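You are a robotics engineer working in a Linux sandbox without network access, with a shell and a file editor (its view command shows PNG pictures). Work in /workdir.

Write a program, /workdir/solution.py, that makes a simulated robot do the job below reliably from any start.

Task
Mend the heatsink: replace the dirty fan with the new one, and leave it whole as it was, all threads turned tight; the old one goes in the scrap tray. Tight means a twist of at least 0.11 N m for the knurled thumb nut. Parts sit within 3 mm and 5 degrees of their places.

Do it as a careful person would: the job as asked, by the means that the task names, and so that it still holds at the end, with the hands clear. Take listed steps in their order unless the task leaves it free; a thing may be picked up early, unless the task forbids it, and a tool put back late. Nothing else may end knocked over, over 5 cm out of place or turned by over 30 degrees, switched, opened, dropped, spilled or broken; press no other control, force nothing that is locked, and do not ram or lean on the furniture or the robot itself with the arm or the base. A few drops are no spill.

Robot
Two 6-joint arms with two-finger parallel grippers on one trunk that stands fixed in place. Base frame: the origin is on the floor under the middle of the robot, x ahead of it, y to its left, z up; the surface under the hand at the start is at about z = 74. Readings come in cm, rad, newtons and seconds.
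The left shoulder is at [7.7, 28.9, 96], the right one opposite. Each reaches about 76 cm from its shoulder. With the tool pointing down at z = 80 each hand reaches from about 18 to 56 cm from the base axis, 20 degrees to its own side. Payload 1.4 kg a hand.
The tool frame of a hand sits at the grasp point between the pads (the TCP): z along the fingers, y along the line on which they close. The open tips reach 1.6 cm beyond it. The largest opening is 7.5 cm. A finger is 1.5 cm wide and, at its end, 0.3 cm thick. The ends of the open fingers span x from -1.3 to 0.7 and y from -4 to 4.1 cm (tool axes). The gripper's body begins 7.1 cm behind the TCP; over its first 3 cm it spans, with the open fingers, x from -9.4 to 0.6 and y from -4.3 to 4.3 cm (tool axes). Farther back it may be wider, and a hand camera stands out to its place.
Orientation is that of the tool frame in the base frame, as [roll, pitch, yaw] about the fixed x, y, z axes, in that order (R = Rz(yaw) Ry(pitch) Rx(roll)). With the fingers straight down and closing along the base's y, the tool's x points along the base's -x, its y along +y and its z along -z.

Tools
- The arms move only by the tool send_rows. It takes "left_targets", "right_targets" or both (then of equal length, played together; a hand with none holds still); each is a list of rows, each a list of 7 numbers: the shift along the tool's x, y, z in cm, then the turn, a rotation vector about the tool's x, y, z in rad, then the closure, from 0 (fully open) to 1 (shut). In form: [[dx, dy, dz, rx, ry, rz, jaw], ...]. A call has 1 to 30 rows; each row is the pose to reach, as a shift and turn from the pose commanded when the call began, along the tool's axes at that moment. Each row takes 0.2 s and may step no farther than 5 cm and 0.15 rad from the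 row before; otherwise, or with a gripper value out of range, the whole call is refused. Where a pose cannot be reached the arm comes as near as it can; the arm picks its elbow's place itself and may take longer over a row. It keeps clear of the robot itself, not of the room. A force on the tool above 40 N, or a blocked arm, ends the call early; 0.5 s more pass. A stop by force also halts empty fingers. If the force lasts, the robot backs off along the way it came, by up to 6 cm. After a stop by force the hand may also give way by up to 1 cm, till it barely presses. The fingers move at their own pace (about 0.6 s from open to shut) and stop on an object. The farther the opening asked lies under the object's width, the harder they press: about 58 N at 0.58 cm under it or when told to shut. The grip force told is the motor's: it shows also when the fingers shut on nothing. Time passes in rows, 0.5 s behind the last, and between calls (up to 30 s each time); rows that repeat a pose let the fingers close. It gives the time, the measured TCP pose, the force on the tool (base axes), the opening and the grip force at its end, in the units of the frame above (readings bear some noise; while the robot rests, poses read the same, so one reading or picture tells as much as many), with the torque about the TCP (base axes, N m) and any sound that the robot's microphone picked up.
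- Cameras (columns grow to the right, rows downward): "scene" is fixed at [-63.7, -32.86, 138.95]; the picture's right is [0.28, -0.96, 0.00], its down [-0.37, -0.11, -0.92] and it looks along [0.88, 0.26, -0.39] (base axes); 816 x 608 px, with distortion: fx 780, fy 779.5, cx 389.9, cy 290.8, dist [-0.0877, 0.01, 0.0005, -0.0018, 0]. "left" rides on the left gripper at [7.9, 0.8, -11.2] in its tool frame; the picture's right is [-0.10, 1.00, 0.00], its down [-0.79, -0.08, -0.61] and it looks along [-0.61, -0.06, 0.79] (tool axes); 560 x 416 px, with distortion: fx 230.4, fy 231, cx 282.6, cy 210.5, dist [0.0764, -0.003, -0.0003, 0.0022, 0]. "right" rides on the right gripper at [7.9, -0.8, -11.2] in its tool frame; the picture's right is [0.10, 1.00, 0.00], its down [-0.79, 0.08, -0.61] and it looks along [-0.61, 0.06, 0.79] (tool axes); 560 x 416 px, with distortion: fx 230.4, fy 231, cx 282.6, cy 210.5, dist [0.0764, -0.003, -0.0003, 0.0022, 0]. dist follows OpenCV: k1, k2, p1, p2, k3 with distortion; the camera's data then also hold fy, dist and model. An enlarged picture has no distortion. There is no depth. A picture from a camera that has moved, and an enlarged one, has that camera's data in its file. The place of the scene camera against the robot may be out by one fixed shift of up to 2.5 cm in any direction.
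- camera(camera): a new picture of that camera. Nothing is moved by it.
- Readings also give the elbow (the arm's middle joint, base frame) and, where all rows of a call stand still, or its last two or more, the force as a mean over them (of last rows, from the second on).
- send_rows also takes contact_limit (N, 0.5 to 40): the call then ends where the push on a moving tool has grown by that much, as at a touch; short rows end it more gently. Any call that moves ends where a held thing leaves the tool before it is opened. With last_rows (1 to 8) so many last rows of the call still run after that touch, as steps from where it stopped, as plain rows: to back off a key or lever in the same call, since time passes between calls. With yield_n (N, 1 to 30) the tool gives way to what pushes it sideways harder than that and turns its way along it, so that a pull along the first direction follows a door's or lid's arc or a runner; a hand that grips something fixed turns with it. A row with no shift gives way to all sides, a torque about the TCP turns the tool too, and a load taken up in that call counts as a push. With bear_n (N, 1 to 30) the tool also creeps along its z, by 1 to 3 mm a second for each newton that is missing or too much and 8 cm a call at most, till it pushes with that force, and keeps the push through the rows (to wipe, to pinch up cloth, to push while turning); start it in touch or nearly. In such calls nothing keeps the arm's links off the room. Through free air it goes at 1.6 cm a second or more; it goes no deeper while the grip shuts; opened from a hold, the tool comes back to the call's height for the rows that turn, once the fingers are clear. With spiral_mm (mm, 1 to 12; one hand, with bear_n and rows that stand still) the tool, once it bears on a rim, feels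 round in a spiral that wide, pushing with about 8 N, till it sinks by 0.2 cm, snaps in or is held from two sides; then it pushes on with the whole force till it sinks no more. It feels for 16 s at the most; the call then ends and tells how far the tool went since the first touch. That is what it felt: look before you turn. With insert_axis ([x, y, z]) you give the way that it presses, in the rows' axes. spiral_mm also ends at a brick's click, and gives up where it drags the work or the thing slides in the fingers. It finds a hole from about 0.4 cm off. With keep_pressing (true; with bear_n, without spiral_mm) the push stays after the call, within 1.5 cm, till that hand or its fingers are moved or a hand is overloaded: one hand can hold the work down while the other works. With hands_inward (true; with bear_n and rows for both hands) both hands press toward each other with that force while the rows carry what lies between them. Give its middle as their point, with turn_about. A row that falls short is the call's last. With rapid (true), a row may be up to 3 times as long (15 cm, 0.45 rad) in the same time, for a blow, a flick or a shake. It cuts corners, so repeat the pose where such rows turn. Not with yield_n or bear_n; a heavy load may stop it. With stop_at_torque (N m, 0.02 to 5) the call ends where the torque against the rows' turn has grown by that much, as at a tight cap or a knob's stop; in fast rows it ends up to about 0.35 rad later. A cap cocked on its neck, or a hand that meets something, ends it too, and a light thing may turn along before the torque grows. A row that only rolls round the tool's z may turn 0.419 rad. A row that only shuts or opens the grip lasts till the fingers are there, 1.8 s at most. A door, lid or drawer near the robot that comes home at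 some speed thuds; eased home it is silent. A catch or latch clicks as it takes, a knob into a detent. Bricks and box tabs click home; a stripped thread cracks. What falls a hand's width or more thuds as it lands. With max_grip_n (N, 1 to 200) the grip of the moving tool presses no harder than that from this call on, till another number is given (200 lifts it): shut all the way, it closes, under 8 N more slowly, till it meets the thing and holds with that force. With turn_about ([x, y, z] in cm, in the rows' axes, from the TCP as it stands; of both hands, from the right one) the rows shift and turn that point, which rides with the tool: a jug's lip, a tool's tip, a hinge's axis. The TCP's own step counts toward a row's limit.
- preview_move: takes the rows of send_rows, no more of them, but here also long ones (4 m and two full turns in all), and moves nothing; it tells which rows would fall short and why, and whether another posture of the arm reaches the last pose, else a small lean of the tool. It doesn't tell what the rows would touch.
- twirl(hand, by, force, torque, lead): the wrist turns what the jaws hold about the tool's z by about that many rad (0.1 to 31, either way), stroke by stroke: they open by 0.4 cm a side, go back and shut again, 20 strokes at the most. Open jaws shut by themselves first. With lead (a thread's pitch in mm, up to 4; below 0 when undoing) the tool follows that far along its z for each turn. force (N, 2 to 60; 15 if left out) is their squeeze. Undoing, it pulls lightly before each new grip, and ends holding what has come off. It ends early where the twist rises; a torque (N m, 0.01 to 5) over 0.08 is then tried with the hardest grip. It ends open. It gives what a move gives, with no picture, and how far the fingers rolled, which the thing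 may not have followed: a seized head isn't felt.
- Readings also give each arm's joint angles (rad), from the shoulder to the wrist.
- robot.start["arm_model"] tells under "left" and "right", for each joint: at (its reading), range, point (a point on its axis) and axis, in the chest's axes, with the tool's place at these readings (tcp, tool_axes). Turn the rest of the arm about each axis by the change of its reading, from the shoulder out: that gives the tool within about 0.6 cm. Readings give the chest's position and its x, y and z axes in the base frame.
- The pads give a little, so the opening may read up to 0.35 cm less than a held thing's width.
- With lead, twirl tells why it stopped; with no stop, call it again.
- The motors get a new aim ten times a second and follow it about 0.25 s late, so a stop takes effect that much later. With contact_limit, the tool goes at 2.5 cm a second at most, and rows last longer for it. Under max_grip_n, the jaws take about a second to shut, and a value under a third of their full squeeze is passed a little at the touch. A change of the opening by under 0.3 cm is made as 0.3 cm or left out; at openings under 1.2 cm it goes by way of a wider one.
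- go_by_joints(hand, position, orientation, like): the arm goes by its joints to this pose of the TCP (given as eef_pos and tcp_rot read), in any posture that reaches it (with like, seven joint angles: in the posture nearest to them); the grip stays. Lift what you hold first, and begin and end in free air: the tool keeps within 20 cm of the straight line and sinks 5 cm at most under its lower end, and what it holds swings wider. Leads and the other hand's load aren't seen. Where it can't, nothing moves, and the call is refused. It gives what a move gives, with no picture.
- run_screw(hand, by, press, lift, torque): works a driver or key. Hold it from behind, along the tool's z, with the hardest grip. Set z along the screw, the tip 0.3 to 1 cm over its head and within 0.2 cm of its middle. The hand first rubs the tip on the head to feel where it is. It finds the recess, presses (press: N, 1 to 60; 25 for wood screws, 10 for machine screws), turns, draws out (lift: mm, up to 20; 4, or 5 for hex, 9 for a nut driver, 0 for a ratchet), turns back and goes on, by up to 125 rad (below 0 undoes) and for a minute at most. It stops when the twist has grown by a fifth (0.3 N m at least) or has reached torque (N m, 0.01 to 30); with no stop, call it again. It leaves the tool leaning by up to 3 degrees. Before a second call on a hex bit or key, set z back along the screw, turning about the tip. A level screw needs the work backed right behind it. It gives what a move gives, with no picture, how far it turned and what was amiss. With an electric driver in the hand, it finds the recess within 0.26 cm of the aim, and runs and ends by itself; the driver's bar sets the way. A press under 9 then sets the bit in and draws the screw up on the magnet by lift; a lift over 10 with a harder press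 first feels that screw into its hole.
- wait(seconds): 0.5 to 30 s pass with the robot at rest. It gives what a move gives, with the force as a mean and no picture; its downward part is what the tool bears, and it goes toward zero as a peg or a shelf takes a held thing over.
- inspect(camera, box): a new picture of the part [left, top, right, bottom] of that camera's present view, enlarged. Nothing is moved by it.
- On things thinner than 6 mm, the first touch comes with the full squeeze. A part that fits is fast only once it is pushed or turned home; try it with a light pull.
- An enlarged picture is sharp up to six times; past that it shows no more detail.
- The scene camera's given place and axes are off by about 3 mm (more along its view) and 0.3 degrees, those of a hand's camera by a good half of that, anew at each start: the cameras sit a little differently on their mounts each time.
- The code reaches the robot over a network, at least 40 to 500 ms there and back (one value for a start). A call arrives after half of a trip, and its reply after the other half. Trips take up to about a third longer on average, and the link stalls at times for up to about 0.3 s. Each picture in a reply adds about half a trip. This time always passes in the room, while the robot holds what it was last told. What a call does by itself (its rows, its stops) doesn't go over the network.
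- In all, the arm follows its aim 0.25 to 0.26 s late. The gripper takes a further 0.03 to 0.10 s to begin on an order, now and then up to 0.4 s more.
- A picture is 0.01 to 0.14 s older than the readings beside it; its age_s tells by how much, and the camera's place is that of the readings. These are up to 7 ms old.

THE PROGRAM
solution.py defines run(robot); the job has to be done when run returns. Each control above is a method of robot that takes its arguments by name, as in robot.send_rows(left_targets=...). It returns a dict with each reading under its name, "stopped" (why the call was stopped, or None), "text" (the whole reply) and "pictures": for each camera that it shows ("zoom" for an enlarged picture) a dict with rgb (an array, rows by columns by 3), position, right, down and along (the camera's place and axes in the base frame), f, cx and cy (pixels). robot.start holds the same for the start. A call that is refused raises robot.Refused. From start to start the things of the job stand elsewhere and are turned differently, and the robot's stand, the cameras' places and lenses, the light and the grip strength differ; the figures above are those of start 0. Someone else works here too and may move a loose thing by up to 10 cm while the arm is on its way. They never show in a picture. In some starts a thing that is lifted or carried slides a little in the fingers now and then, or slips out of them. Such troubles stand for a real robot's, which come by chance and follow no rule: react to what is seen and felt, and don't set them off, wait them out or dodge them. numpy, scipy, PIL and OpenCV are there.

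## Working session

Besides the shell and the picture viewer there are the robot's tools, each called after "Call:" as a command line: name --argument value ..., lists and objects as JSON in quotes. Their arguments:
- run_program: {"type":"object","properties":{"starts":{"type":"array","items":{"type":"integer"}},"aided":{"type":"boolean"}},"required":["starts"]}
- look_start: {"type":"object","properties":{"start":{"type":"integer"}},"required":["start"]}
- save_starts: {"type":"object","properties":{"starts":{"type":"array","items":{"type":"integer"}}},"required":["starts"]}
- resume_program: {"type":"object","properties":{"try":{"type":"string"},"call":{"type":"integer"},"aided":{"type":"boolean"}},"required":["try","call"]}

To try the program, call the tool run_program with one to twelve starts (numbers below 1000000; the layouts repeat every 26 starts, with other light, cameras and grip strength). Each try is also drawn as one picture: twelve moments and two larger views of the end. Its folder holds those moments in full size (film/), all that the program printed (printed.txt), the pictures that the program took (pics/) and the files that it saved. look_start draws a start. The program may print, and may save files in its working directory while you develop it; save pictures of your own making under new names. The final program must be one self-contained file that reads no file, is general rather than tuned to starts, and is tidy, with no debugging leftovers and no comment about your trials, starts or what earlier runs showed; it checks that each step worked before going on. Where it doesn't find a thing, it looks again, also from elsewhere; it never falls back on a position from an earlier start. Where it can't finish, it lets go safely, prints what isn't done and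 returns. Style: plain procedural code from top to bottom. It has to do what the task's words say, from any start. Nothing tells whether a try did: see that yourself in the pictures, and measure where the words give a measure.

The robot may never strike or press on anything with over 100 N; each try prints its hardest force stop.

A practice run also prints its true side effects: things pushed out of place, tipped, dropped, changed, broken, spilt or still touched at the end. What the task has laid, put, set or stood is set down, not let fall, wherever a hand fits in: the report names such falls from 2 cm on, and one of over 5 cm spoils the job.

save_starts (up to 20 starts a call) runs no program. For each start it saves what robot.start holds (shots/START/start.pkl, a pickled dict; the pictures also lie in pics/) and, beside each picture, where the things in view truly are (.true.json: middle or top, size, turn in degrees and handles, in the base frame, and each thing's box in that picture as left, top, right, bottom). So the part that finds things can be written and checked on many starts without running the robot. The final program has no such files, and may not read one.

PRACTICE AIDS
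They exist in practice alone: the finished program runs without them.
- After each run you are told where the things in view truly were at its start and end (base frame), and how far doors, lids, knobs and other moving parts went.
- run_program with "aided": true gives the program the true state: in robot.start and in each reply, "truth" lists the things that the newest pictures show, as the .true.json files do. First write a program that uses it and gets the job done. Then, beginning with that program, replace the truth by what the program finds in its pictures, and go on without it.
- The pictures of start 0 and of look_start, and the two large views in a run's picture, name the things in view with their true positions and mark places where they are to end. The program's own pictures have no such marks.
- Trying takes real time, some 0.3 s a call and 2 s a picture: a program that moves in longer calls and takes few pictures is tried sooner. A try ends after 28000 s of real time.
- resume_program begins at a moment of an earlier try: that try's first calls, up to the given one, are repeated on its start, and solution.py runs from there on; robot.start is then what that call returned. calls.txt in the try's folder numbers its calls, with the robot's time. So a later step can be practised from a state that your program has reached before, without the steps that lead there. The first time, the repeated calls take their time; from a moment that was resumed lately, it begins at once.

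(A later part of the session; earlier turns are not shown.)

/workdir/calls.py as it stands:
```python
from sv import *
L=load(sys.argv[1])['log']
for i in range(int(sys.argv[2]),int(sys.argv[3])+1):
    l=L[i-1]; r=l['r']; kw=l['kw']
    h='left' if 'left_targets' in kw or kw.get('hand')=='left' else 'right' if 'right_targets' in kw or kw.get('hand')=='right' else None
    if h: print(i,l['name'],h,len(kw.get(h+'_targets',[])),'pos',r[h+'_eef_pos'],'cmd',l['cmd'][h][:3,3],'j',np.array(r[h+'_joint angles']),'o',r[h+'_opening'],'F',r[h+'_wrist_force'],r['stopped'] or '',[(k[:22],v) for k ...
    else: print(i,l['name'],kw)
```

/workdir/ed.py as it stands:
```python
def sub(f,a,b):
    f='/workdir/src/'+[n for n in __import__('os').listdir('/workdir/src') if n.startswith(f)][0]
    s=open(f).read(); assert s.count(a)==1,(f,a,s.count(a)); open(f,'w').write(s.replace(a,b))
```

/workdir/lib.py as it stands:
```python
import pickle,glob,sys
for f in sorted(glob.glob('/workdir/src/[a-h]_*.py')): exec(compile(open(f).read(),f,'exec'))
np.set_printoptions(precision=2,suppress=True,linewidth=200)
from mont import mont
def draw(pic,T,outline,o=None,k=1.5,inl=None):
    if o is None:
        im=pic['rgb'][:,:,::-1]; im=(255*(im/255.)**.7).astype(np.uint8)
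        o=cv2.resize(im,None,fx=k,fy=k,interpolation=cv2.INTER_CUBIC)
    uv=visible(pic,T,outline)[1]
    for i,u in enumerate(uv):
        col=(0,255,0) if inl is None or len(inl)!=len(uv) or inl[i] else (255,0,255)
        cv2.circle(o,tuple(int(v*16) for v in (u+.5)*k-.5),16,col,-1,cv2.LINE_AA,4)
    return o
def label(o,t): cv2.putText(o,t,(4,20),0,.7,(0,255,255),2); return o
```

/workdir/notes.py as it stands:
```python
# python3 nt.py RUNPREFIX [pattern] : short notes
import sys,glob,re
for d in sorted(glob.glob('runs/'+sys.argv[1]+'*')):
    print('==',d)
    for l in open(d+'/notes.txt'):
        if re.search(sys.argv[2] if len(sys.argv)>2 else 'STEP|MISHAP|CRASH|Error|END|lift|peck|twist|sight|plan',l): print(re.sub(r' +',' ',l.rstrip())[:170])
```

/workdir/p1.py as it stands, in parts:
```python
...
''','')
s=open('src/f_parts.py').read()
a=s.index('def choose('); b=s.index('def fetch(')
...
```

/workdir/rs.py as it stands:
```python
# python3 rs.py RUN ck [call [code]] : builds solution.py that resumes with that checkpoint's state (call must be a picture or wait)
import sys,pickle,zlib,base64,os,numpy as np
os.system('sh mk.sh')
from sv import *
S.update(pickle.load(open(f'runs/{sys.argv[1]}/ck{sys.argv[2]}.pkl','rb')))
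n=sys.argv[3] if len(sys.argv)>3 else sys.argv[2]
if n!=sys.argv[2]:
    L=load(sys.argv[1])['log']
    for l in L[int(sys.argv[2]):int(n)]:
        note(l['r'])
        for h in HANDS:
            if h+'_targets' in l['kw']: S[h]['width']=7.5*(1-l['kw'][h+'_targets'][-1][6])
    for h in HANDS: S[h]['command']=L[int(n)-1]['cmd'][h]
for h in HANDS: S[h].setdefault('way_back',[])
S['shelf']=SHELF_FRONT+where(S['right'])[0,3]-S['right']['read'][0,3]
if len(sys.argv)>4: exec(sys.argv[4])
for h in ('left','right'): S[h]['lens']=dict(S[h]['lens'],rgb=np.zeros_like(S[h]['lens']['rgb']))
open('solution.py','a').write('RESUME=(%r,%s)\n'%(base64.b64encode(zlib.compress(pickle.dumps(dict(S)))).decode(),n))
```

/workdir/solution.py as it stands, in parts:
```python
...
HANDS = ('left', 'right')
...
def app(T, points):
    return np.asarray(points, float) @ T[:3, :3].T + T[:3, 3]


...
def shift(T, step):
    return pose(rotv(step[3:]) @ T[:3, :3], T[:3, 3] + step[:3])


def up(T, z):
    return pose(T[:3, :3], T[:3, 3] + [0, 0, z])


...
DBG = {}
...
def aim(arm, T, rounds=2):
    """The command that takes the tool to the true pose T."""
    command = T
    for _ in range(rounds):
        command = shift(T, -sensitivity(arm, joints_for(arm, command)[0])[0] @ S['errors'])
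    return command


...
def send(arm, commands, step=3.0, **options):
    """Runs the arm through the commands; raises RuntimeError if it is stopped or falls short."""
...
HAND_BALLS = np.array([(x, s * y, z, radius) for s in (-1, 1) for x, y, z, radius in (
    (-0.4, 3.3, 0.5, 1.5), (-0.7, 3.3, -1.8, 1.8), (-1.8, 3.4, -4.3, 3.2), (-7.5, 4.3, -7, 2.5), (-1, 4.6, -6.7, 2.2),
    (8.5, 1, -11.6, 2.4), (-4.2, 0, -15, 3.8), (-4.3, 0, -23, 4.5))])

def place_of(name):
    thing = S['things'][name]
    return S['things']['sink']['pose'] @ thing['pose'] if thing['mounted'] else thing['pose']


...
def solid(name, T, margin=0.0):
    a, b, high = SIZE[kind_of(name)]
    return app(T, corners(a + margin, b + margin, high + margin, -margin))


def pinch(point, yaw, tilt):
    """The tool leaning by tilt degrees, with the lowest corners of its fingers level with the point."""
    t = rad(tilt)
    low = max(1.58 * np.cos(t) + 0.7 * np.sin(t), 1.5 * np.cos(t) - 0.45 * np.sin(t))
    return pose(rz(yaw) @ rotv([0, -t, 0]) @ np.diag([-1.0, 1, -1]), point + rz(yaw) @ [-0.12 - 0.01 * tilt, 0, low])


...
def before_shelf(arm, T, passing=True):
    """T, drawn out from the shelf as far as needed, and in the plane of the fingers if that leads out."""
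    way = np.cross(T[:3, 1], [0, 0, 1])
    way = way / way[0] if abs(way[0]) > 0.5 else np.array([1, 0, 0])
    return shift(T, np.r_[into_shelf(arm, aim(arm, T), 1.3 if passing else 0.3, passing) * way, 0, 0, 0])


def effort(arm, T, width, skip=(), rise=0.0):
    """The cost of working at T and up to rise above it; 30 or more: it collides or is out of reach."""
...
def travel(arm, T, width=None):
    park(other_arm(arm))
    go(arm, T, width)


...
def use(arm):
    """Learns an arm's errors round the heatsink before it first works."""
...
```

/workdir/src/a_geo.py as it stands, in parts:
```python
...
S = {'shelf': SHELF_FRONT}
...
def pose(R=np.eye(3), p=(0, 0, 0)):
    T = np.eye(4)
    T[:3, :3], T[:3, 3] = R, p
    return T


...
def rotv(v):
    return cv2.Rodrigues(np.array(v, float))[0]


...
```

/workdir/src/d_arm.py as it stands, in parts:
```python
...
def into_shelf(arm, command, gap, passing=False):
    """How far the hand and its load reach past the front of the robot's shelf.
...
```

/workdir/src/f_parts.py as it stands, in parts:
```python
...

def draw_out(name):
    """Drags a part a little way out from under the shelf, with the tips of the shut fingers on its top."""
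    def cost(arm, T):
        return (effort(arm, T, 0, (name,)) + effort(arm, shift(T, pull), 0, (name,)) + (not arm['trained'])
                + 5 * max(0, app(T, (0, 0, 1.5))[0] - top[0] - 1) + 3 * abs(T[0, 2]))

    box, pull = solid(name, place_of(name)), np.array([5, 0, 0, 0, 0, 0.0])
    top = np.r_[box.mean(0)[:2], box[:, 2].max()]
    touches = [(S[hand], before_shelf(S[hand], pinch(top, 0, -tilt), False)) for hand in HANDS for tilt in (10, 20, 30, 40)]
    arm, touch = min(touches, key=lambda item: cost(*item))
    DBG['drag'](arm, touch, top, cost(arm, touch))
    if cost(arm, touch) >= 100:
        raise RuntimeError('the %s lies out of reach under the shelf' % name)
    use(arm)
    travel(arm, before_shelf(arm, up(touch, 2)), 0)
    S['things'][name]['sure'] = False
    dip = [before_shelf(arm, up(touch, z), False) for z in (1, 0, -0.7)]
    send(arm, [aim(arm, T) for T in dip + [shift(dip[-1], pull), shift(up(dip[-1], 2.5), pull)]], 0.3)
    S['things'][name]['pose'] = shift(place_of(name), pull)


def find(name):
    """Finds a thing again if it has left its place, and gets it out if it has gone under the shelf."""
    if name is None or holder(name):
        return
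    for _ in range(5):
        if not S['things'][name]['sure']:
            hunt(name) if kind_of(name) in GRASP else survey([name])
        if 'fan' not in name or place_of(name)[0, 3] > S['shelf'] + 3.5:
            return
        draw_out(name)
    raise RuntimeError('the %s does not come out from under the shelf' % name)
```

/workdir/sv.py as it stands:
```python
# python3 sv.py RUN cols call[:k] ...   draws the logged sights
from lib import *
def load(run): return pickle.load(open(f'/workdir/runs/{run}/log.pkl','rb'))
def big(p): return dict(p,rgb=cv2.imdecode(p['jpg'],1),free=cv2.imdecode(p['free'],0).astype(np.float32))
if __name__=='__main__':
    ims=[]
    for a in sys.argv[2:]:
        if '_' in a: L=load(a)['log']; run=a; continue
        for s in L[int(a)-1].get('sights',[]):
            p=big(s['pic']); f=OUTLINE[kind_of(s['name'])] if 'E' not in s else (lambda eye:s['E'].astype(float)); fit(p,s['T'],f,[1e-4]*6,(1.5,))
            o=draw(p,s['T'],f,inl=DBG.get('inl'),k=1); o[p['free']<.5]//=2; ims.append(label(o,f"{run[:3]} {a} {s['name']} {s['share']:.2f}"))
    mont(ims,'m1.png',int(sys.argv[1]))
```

```bash
cd /workdir && head -14 runs/062_start338/notes.txt | cut -c1-200; python3 calls.py 062_start338 317 345 | cut -c1-240
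```

```text
[310] STEP mount the new fan 0 None
[316]   hunt new fan 0.24 [ 12.2  -11.91  76.53] 89
[317]   hunt new fan 0.23 [ 27.81 -11.93  79.33] 122
[318]   hunt new fan 0.30 [ 12.22 -11.35  76.58] 70
[324]   hunt new fan 0.27 [ 12.09 -11.53  76.46] 72
[330]   hunt new fan 0.25 [ 12.05 -11.61  76.56] 71
[331]   hunt new fan 0.23 [ 14.45 -11.63  77.05] 112
[336]   hunt new fan 0.23 [ 14.81 -11.41  76.57] 92
[337]   hunt new fan 0.00 [30.42 -6.16 75.  ] 0
[343]   hunt new fan 0.00 [ 28.29 -11.63  75.1 ] 0
[344]   hunt new fan 0.20 [ 13.42 -10.76  75.48] 19
[350]   hunt new fan 0.18 [ 27.47 -13.54  77.72] 113
[351]   hunt new fan 0.00 [34.53 -7.74 75.  ] 0
[352]   hunt new fan 0.00 [30.45 -4.3  75.  ] 0
317 inspect {'camera': 'left', 'box': [293, 1, 458, 189]}
318 inspect {'camera': 'left', 'box': [184, 68, 323, 211]}
319 send_rows left 1 pos [21.17, -9.12, 92.69] cmd [21.1  -9.13 92.23] j [ 1.23  0.52  0.    1.36  1.08  1.45 -0.86] o 7.45 F [-0.9, 2.8, -2.1]  
320 send_rows left 30 pos [28.14, 35.74, 101.69] cmd [21.26 -9.1  92.81] j [-0.2  -0.06  0.    1.73  1.4   1.58 -0.24] o 7.45 F [-2.8, -1.3, -1.6]  
321 send_rows left 4 pos [28.05, 37.31, 101.72] cmd [ 28.12  35.76 101.64] j [-0.27 -0.04  0.    1.71  1.41  1.58 -0.24] o 7.45 F [-0.4, 0.0, -0.2]  
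322 send_rows right 23 pos [19.93, -8.76, 92.55] cmd [ 28.49 -37.37 101.65] j [ 1.16 -0.1   0.    2.14  1.05  1.57 -1.57] o 7.49 F [-0.2, -0.2, 0.3]  
323 inspect {'camera': 'right', 'box': [141, 0, 381, 219]}
324 inspect {'camera': 'right', 'box': [251, 103, 366, 226]}
325 send_rows right 1 pos [19.97, -8.77, 92.88] cmd [19.93 -8.71 92.55] j [ 1.16 -0.1   0.    2.13  1.07  1.57 -1.57] o 7.49 F [-1.1, -0.8, -1.0]  
326 send_rows right 23 pos [28.59, -37.44, 101.58] cmd [19.97 -8.79 93.04] j [-0.26 -0.    0.    1.68  1.42  1.59 -0.26] o 7.49 F [-0.3, -1.2, -0.7]  
327 send_rows left 30 pos [20.22, -7.24, 93.75] cmd [ 28.29  37.29 101.64] j [ 1.31  0.45  0.    1.44  1.18  1.57 -1.38] o 7.45 F [-1.9, 6.4, -2.9]  
328 send_rows left 6 pos [19.51, -11.67, 92.63] cmd [20.16 -7.36 93.5 ] j [ 1.36  0.58  0.    1.29  1.2   1.57 -1.61] o 7.45 F [0.2, -0.4, -0.3]  
329 inspect {'camera': 'left', 'box': [158, 0, 411, 210]}
330 inspect {'camera': 'left', 'box': [244, 123, 350, 226]}
331 inspect {'camera': 'left', 'box': [239, 92, 357, 206]}
332 send_rows left 30 pos [27.65, 32.56, 101.04] cmd [ 19.41 -11.65  92.43] j [-0.05 -0.1   0.    1.79  1.39  1.58 -0.3 ] o 7.45 F [-0.3, -1.1, -0.3]  
333 send_rows left 6 pos [28.25, 37.19, 101.66] cmd [ 27.66  32.7  101.05] j [-0.26 -0.03  0.    1.71  1.41  1.59 -0.23] o 7.45 F [-0.3, 0.2, -0.3]  
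334 send_rows right 20 pos [22.06, -14.62, 91.78] cmd [ 28.49 -37.37 101.65] j [ 0.7  -0.27  0.    2.29  0.93  1.26 -1.12] o 7.49 F [0.3, -0.5, 0.3]  
335 inspect {'camera': 'right', 'box': [187, 0, 421, 208]}
336 inspect {'camera': 'right', 'box': [279, 49, 430, 193]}
337 inspect {'camera': 'right', 'box': [71, 21, 236, 186]}
338 send_rows right 1 pos [21.98, -14.67, 92.21] cmd [ 21.99 -14.56  91.64] j [ 0.7  -0.27  0.    2.28  0.96  1.26 -1.12] o 7.49 F [0.1, 0.1, -2.5]  
339 send_rows right 20 pos [28.63, -37.27, 101.56] cmd [ 22.03 -14.59  92.39] j [-0.26 -0.    0.    1.68  1.42  1.59 -0.25] o 7.49 F [-0.6, 0.3, -0.9]  
340 send_rows left 30 pos [23.0, -6.49, 92.05] cmd [ 28.28  37.29 101.64] j [ 1.1   0.37  0.    1.62  0.89  1.28 -0.96] o 7.45 F [-4.1, 4.9, -2.3]  
341 send_rows left 3 pos [22.86, -6.63, 91.89] cmd [22.74 -6.7  91.97] j [ 1.11  0.37  0.    1.62  0.89  1.28 -0.96] o 7.45 F [-1.0, 0.5, 0.8]  
342 inspect {'camera': 'left', 'box': [149, 0, 393, 211]}
343 inspect {'camera': 'left', 'box': [287, 0, 462, 172]}
344 inspect {'camera': 'left', 'box': [187, 77, 317, 207]}
345 send_rows left 1 pos [23.01, -6.46, 92.09] cmd [22.74 -6.7  91.62] j [ 1.1   0.37  0.    1.61  0.9   1.28 -0.96] o 7.45 F [0.6, -0.6, -0.2]  
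```

```bash
cd /workdir && grep -m9 -B1 "drag\|MISHAP" runs/062_start338/notes.txt | cut -c1-170; n=$(grep drag runs/062_start338/notes.txt | sed -n 2p | sed 's/\[\([0-9]*\)\].*/\1/'); python3 calls.py 062_start338 $n $((n+14)) | cut -c1-240; m=$(grep -m1 drag runs/062_start338/notes.txt | sed 's/\[\([0-9]*\)\].*/\1/');  python3 calls.py 062_start338 $((m+2)) $((m+7)) | cut -c1-240
```

```text
[362]   hunt new fan 0.73 [ 11.82 -11.69  74.23] 0
[362]   drag right [ 15.44 -11.68  78.28] 30 top [ 11.83 -11.68  76.75] 18.92
[373]   hunt new fan 0.79 [ 11.94 -11.7   74.13] 0
[373]   drag right [ 15.4  -11.7   78.17] 30 top [ 11.94 -11.7   76.65] 18.37
[378] MISHAP right hand out of reach, approached as far as the arm can @ mount mount find_upright find draw_out send
[389]   hunt new fan 0.72 [ 11.91 -11.68  74.17] 0
[389]   drag right [ 16.04 -11.67  78.25] 10 top [ 11.91 -11.67  76.69] 21.21
[401]   hunt new fan 0.82 [ 11.92 -11.7   74.11] 0
[401]   drag right [ 16.04 -11.69  78.19] 10 top [ 11.92 -11.69  76.63] 21.18
[413]   hunt new fan 0.83 [ 11.9  -11.67  74.14] 0
[413]   drag right [ 16.04 -11.67  78.22] 10 top [ 11.9  -11.67  76.66] 21.28
[425]   hunt new fan 0.80 [ 11.89 -11.67  74.14] 0
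[425]   drag right [ 16.04 -11.66  78.21] 10 top [ 11.89 -11.66  76.66] 21.32
[437]   hunt new fan 0.81 [ 11.91 -11.69  74.12] 0
[437]   drag right [ 16.04 -11.68  78.19] 10 top [ 11.91 -11.68  76.64] 21.21
[443] MISHAP the new fan does not come out from under the shelf @ mount mount find_upright find
373 inspect {'camera': 'left', 'box': [188, 75, 314, 186]}
374 send_rows left 1 pos [24.15, -3.93, 89.26] cmd [24.06 -4.28 88.76] j [ 0.9   0.28  0.    1.91  0.65  0.92 -1.17] o 7.45 F [0.0, -0.4, -1.3]  
375 send_rows left 30 pos [28.43, 37.17, 101.56] cmd [24.24 -4.01 89.49] j [-0.26 -0.03  0.    1.7   1.4   1.58 -0.23] o 7.45 F [-1.2, -0.7, 0.1]  
376 send_rows left 1 pos [28.43, 37.17, 101.56] cmd [ 28.28  37.29 101.64] j [-0.26 -0.03  0.    1.7   1.4   1.58 -0.23] o 7.45 F [-0.7, -0.4, -1.1]  
377 send_rows right 26 pos [18.86, -10.74, 80.02] cmd [ 28.49 -37.37 101.65] j [0.66 0.58 0.   2.05 0.89 1.27 0.59] o 0.0 F [-0.2, -0.2, 0.1]  
378 send_rows right 30 pos [16.93, -10.81, 78.94] cmd [ 18.71 -10.76  79.86] j [0.7  0.58 0.   2.12 0.82 1.25 0.63] o 0.0 F [0.4, 0.8, -0.2]  [('right hand out of reac', "row 9 (row 9: the arm would meet the robot's body; short by 0.4 cm an
379 wait {'seconds': 0.5}
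380 send_rows right 1 pos [16.89, -10.79, 78.94] cmd [ 16.93 -10.81  78.94] j [0.7  0.58 0.   2.12 0.82 1.25 0.63] o 2.02 F [-0.1, 0.7, 0.1]  
381 send_rows right 2 pos [17.73, -10.65, 79.45] cmd [ 16.93 -10.81  78.94] j [0.68 0.58 0.   2.09 0.85 1.25 0.62] o 2.02 F [-0.5, 0.7, 0.1]  
382 send_rows right 6 pos [17.72, -10.67, 82.37] cmd [ 17.93 -10.74  79.49] j [0.68 0.5  0.   2.07 0.96 1.25 0.62] o 2.02 F [0.2, 1.2, -0.8]  
383 send_rows right 7 pos [17.74, -10.71, 89.26] cmd [ 17.93 -10.74  82.49] j [0.68 0.34 0.   1.97 1.21 1.25 0.62] o 2.02 F [0.0, -0.7, -1.4]  
384 go_by_joints right 0 pos [17.79, -10.78, 89.31] cmd [ 17.71 -10.76  89.44] j [0.68 0.34 0.   1.97 1.22 1.25 0.61] o 2.02 F [2.7, 2.3, -1.6]  
385 send_rows right 26 pos [28.25, -37.3, 101.67] cmd [ 17.71 -10.76  89.44] j [-0.26 -0.    0.    1.68  1.44  1.59 -0.24] o 2.02 F [-1.0, 0.8, -1.5]  
386 send_rows left 30 pos [22.37, -3.1, 86.6] cmd [ 28.28  37.29 101.64] j [ 0.84  0.31  0.    2.05  0.54  0.72 -1.32] o 7.45 F [-2.1, 1.0, 0.3]  
387 send_rows left 2 pos [22.35, -3.11, 86.61] cmd [22.19 -3.2  86.54] j [ 0.84  0.31  0.    2.05  0.53  0.72 -1.32] o 7.45 F [-1.1, -0.1, 1.2]  
364 send_rows left 25 pos [28.36, 37.22, 101.69] cmd [22.49  8.24 86.98] j [-0.26 -0.03  0.    1.7   1.41  1.58 -0.23] o 7.45 F [-0.2, 1.2, -1.5]  
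365 send_rows right 26 pos [18.72, -10.89, 79.98] cmd [ 28.49 -37.37 101.65] j [0.66 0.59 0.   2.05 0.9  1.27 0.59] o 0.0 F [0.1, -0.4, 0.8]  
366 send_rows right 30 pos [21.01, -10.51, 77.27] cmd [ 18.71 -10.75  79.96] j [0.62 0.71 0.   1.96 0.85 1.27 0.56] o 0.0 F [-0.8, 0.9, 1.7]  
367 send_rows right 11 pos [21.58, -10.82, 79.42] cmd [ 21.05 -10.76  77.21] j [0.61 0.67 0.   1.93 0.95 1.28 0.55] o 0.0 F [-0.4, -0.6, -0.5]  
368 send_rows right 1 pos [21.56, -10.88, 80.09] cmd [ 21.66 -10.81  79.73] j [0.6  0.66 0.   1.92 0.98 1.28 0.55] o 0.0 F [2.4, 1.9, -2.5]  
369 send_rows right 26 pos [28.36, -37.38, 101.61] cmd [ 21.62 -10.86  80.38] j [-0.26  0.    0.    1.68  1.44  1.59 -0.25] o 0.0 F [0.3, 0.5, 0.2]  
```

```bash
cd /workdir && cat > t34.py <<'E'
from sv import *
S.update(pickle.load(open('runs/059_start338/ck301.pkl','rb')))
for run,c in (('062_start338',366),('062_start338',378),('060_start338',367)):
    L=load(run)['log']; l=L[c-1]; C=l['cmd']['right']; print(run,c,[v for k,v in l['r'].items() if 'reach' in k])
    for i,r in enumerate(l['kw']['right_targets'][4:16]):
        T=C@pose(rotv(r[3:6]),r[:3]); P=T.copy(); P[0,3]=12
        print(i+5,T[:3,3],'limit',round(12+into_shelf(S['left'],P,0),2),end='; ')
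    print(T[:3,:3].round(2).tolist())
E
python3 t34.py
```

```text
062_start338 366 []
5 [ 17.47 -10.71  79.35] limit 16.75; 6 [ 17.23 -10.7   79.22] limit 16.55; 7 [ 16.98 -10.7   79.1 ] limit 16.34; 8 [ 16.73 -10.69  78.98] limit 16.34; 9 [ 16.7  -10.68  78.72] limit 16.34; 10 [ 16.66 -10.68  78.47] limit 16.32; 11 [ 16.63 -10.67  78.22] limit 16.27; 12 [ 16.59 -10.67  77.96] limit 16.19; 13 [ 16.59 -10.67  77.73] limit 16.06; 14 [ 16.59 -10.66  77.49] limit 15.89; 15 [ 16.58 -10.66  77.25] limit 15.64; 16 [ 16.88 -10.67  77.25] limit 15.64; [[-0.88, 0.0, -0.47], [-0.01, 1.0, 0.02], [0.47, 0.02, -0.88]]
062_start338 378 ["row 9 (row 9: the arm would meet the robot's body; short by 0.4 cm and 0.0 rad)"]
5 [ 17.42 -10.72  79.24] limit 16.58; 6 [ 17.16 -10.71  79.12] limit 16.34; 7 [ 16.9  -10.71  78.99] limit 16.34; 8 [ 16.64 -10.7   78.87] limit 16.34; 9 [ 16.62 -10.69  78.62] limit 16.33; 10 [ 16.59 -10.69  78.36] limit 16.31; 11 [ 16.57 -10.69  78.11] limit 16.24; 12 [ 16.55 -10.68  77.86] limit 16.14; 13 [ 16.55 -10.68  77.62] limit 15.99; 14 [ 16.54 -10.67  77.38] limit 15.79; 15 [ 16.54 -10.67  77.15] limit 15.59; 16 [ 16.84 -10.68  77.14] limit 15.59; [[-0.88, 0.0, -0.47], [-0.01, 1.0, 0.02], [0.47, 0.02, -0.88]]
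060_start338 367 ["row 7 (row 7: the arm would meet the robot's body; short by 0.3 cm and 0.0 rad)"]
5 [ 17.22 -10.88  79.39] limit 16.81; 6 [ 16.96 -10.87  79.29] limit 16.67; 7 [ 16.71 -10.86  79.19] limit 16.49; 8 [ 16.46 -10.85  79.1 ] limit 16.34; 9 [ 16.2  -10.85  79.  ] limit 16.34; 10 [ 15.95 -10.84  78.9 ] limit 16.34; 11 [ 15.95 -10.83  78.61] limit 16.33; 12 [ 15.94 -10.83  78.33] limit 16.3; 13 [ 15.94 -10.83  78.04] limit 16.22; 14 [ 15.94 -10.82  77.75] limit 16.08; 15 [ 15.94 -10.82  77.46] limit 15.87; 16 [ 15.93 -10.81  77.18] limit 15.59; [[-0.88, 0.0, -0.47], [-0.01, 1.0, 0.02], [0.47, 0.02, -0.88]]
```

```bash
cd /workdir && cat > e6.py <<'E'
from ed import *
sub('d','''    (-0.4, 3.3, 0.5, 1.5), (-0.7, 3.3, -1.8, 1.8), (-1.8, 3.4, -4.3, 3.2), (-7.5, 4.3, -7, 2.5), (-1, 4.6, -6.7, 2.2),
    (8.5,''','''    (-0.4, 3.3, 0.5, 1.5), (-0.5, 3.3, -0.7, 1.6), (-0.7, 3.3, -1.8, 1.8), (-1.8, 3.4, -4.3, 3.2), (-7.5, 4.3, -7, 2.5),
    (-1, 4.6, -6.7, 2.2), (8.5,''')
s=open('src/f_parts.py').read()
a=s.index('def draw_out'); b=s.index('def find(name)')
s=s[:a]+'''def draw_out(name):
    """Drags a part a little way out from under the shelf, with the tips of the shut fingers on its nearest corner."""
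    def cost(arm, T):
        return (effort(arm, T, 0, (name,)) + effort(arm, shift(T, pull), 0, (name,)) + (not arm['trained'])
                + 15 * max(0, app(T, (-0.45, 0, 1.45))[0] - top[0]) + 3 * abs(T[0, 2]))

    box, pull = solid(name, place_of(name)), np.array([5, 0, 0, 0, 0, 0.0])
    top = np.r_[(0.4 * box.mean(0) + 0.6 * box[box[:, 0].argmax()])[:2], box[:, 2].max()]
    touches = [(S[hand], before_shelf(S[hand], pinch(top, 0, -tilt), False)) for hand in HANDS for tilt in (10, 20, 30, 38, 44)]
    arm, touch = min(touches, key=lambda item: cost(*item))
    DBG['drag'](arm, touch, top, cost(arm, touch))
    if cost(arm, touch) >= 150:
        raise RuntimeError('the %s lies out of reach under the shelf' % name)
    use(arm)
    travel(arm, before_shelf(arm, up(touch, 2)), 0)
    S['things'][name]['sure'] = False
    way = [before_shelf(arm, up(touch, 0.6), False), touch, up(touch, -0.7), shift(up(touch, -0.7), pull), shift(up(touch, 2), pull)]
    send(arm, [aim(arm, T) for T in way], 0.3)
    S['things'][name]['pose'] = shift(place_of(name), pull)


'''+s[b:]
open('src/f_parts.py','w').write(s)
E
python3 e6.py && python3 rs.py 059_start338 301 310 "S['things']['new fan']['sure']=False; S['things']['new fan']['pose'][0,3]=12" && cat stop.txt >> solution.py && cat >> solution.py <<'E'
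_draw=draw_out
def draw_out(name):
    S['nd']=S.get('nd',0)+1
    if S['nd']>4: raise SystemError('stop')
    _draw(name)
E
python3 -c "import solution"
```

```text
(no output)
```

Call:
resume_program --try "059_start338" --call 310

```text
start 338: the program ran to its end; ended at 880 s after 52 calls; force stops 0; side effects: none; picture: runs/063_start338/film.png
truly, at the start (base frame, cm): new fan middle [20.5, -9.7, 75.2], turned -87.0 degrees; dust filter middle [38.2, -1.4, 82.6], turned -135.0 degrees; wire guard middle [38.2, -1.4, 83.4], turned -135.0 degrees; knurled thumb nut middle [38.2, 2.1, 84.1], turned -135.0 degrees; knurled thumb nut middle [38.2, -4.9, 84.1], turned -135.0 degrees; dirty fan middle [38.2, -1.4, 81.0], turned -135.0 degrees; cool scrap top [49.9, 13.1, 74.4], turned -135.0 degrees; copper heatsink middle [38.2, -1.4, 78.9], turned -135.0 degrees; ribbed parts rest middle [33.6, -19.4, 74.6], turned -135.0 degrees; brown parts box lid flap middle [20.5, -24.0, 74.1], turned to 0.0 degrees (shut 90.0, open 0.0); scrap tray middle [49.9, 13.1, 75.7], turned -135.0 degrees; brown parts box lid middle [14.0, -30.6, 74.1], turned to 0.0 degrees (shut 90.0, open 0.0); brown parts box right lid wing middle [21.7, -37.9, 74.1], turned to 0.0 degrees (shut 90.0, open 0.0); leaflet middle [58.7, -33.9, 87.3], turned -141.0 degrees
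truly, at the end (base frame, cm): new fan middle [13.5, -11.6, 75.2], turned -86.0 degrees; dust filter middle [36.6, -22.4, 75.5], turned -135.0 degrees; wire guard middle [30.8, -16.5, 75.4], turned -135.0 degrees; knurled thumb nut middle [48.2, -14.2, 75.0], turned 150.0 degrees; knurled thumb nut middle [31.0, 6.2, 75.0], turned -165.0 degrees; dirty fan middle [49.5, 13.4, 75.6], turned -135.0 degrees; cool scrap top [49.9, 13.1, 74.4], turned -135.0 degrees; copper heatsink middle [38.2, -1.4, 78.9], turned -135.0 degrees; ribbed parts rest middle [33.6, -19.4, 74.6], turned -135.0 degrees; brown parts box lid flap middle [20.5, -24.0, 74.1], turned to 0.0 degrees (shut 90.0, open 0.0); brown parts box right lid wing middle [21.7, -37.9, 74.1], turned to 0.0 degrees (shut 90.0, open 0.0); brown parts box left lid wing middle [6.7, -22.8, 74.1], turned to 0.0 degrees (shut 90.0, open 0.0); brown parts box right back ear middle [15.3, -45.7, 74.1], turned to 0.0 degrees (shut 90.0, open 0.0); brown parts box lid middle [14.0, -30.6, 74.1], turned to 0.0 degrees (shut 90.0, open 0.0); scrap tray middle [49.9, 13.1, 75.7], turned -135.0 degrees; brown parts box back wall middle [7.1, -37.4, 74.1], turned to -0.0 degrees (shut 90.0, open 0.0)
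truly, parts that move: brown parts box lid flap turns from 90 (shut) to 0 (open) degrees: 0 at the start, 0 to 0 on the way, 0 at the end; brown parts box lid turns from 90 (shut) to 0 (open) degrees: 0 at the start, 0 to 0 on the way, 0 at the end; brown parts box right lid wing turns from 90 (shut) to 0 (open) degrees: 0 at the start, 0 to 0 on the way, 0 at the end; door lever turns from 0 (shut) to 40 (open) degrees: -0 at the start, -0 to -0 on the way, -0 at the end; brown parts box right back ear turns from 90 (shut) to 0 (open) degrees: 0 at the start, 0 to 0 on the way, 0 at the end; door turns from 0 (shut) to 100 (open) degrees: 0 at the start, 0 to 0 on the way, 0 at the end; brown parts box right side turns from 90 (shut) to 0 (open) degrees: 0 at the start, 0 to 0 on the way, 0 at the end; brown parts box left lid wing turns from 90 (shut) to 0 (open) degrees: 0 at the start, 0 to 0 on the way, 0 at the end
CRASH SystemError('stop')
```

```bash
cd /workdir; ls; wc -l src/*; ls runs | tail -8; python3 notes.py 063 | tail -60
```

```text
G.pkl
ba1.pkl
calls.py
det1.py
drop.txt
e1.py
e2.py
e3.py
e4.py
e5.py
e6.py
ed.py
fallen.pkl
fl.py
fl2.py
fl3.py
fl4.py
fl5.py
fl6.py
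geo0.py
geo1.py
geo2.py
geo3.py
geo4.py
geo5.py
lib.py
m1.png
m2.png
mk.sh
mont.py
notes.py
o0.txt
o1.txt
old
oor.py
p1.py
p2.py
ph.py
pics
plans.py
probeD.pkl
probe_run.txt
pv.py
rs.py
runs
shots
solution.py
src
start0
stop.txt
sv.py
t1.py
t10.py
t11.py
t12.py
t13.py
t14.py
t15.py
t16.py
t17.py
t18.py
t19.py
t2.py
t20.py
t21.py
t22.py
t23.py
t24.py
t25.py
t26.py
t27.py
t28.py
t29.py
t3.py
t30.py
t31.py
t32.py
t33.py
t34.py
t4.py
t5.py
t6.py
t7.py
t8.py
t9.py
v2.pkl
vis.py
   96 src/a_geo.py
  159 src/b_models.py
  177 src/c_vision.py
  346 src/d_arm.py
  234 src/e_look.py
  515 src/f_parts.py
  199 src/g_nuts.py
   75 src/h_job.py
   64 src/z_dev.py
 1865 total
059_start338
059_start339
059_start340
059_start341
060_start338
061_start338
062_start338
063_start338
== runs/063_start338
[310] STEP mount the new fan 0 None
[362] CRASH Traceback (most recent call last):
 if S['nd']>4: raise SystemError('stop')
SystemError: stop
[362] END 105.89 22.83
```

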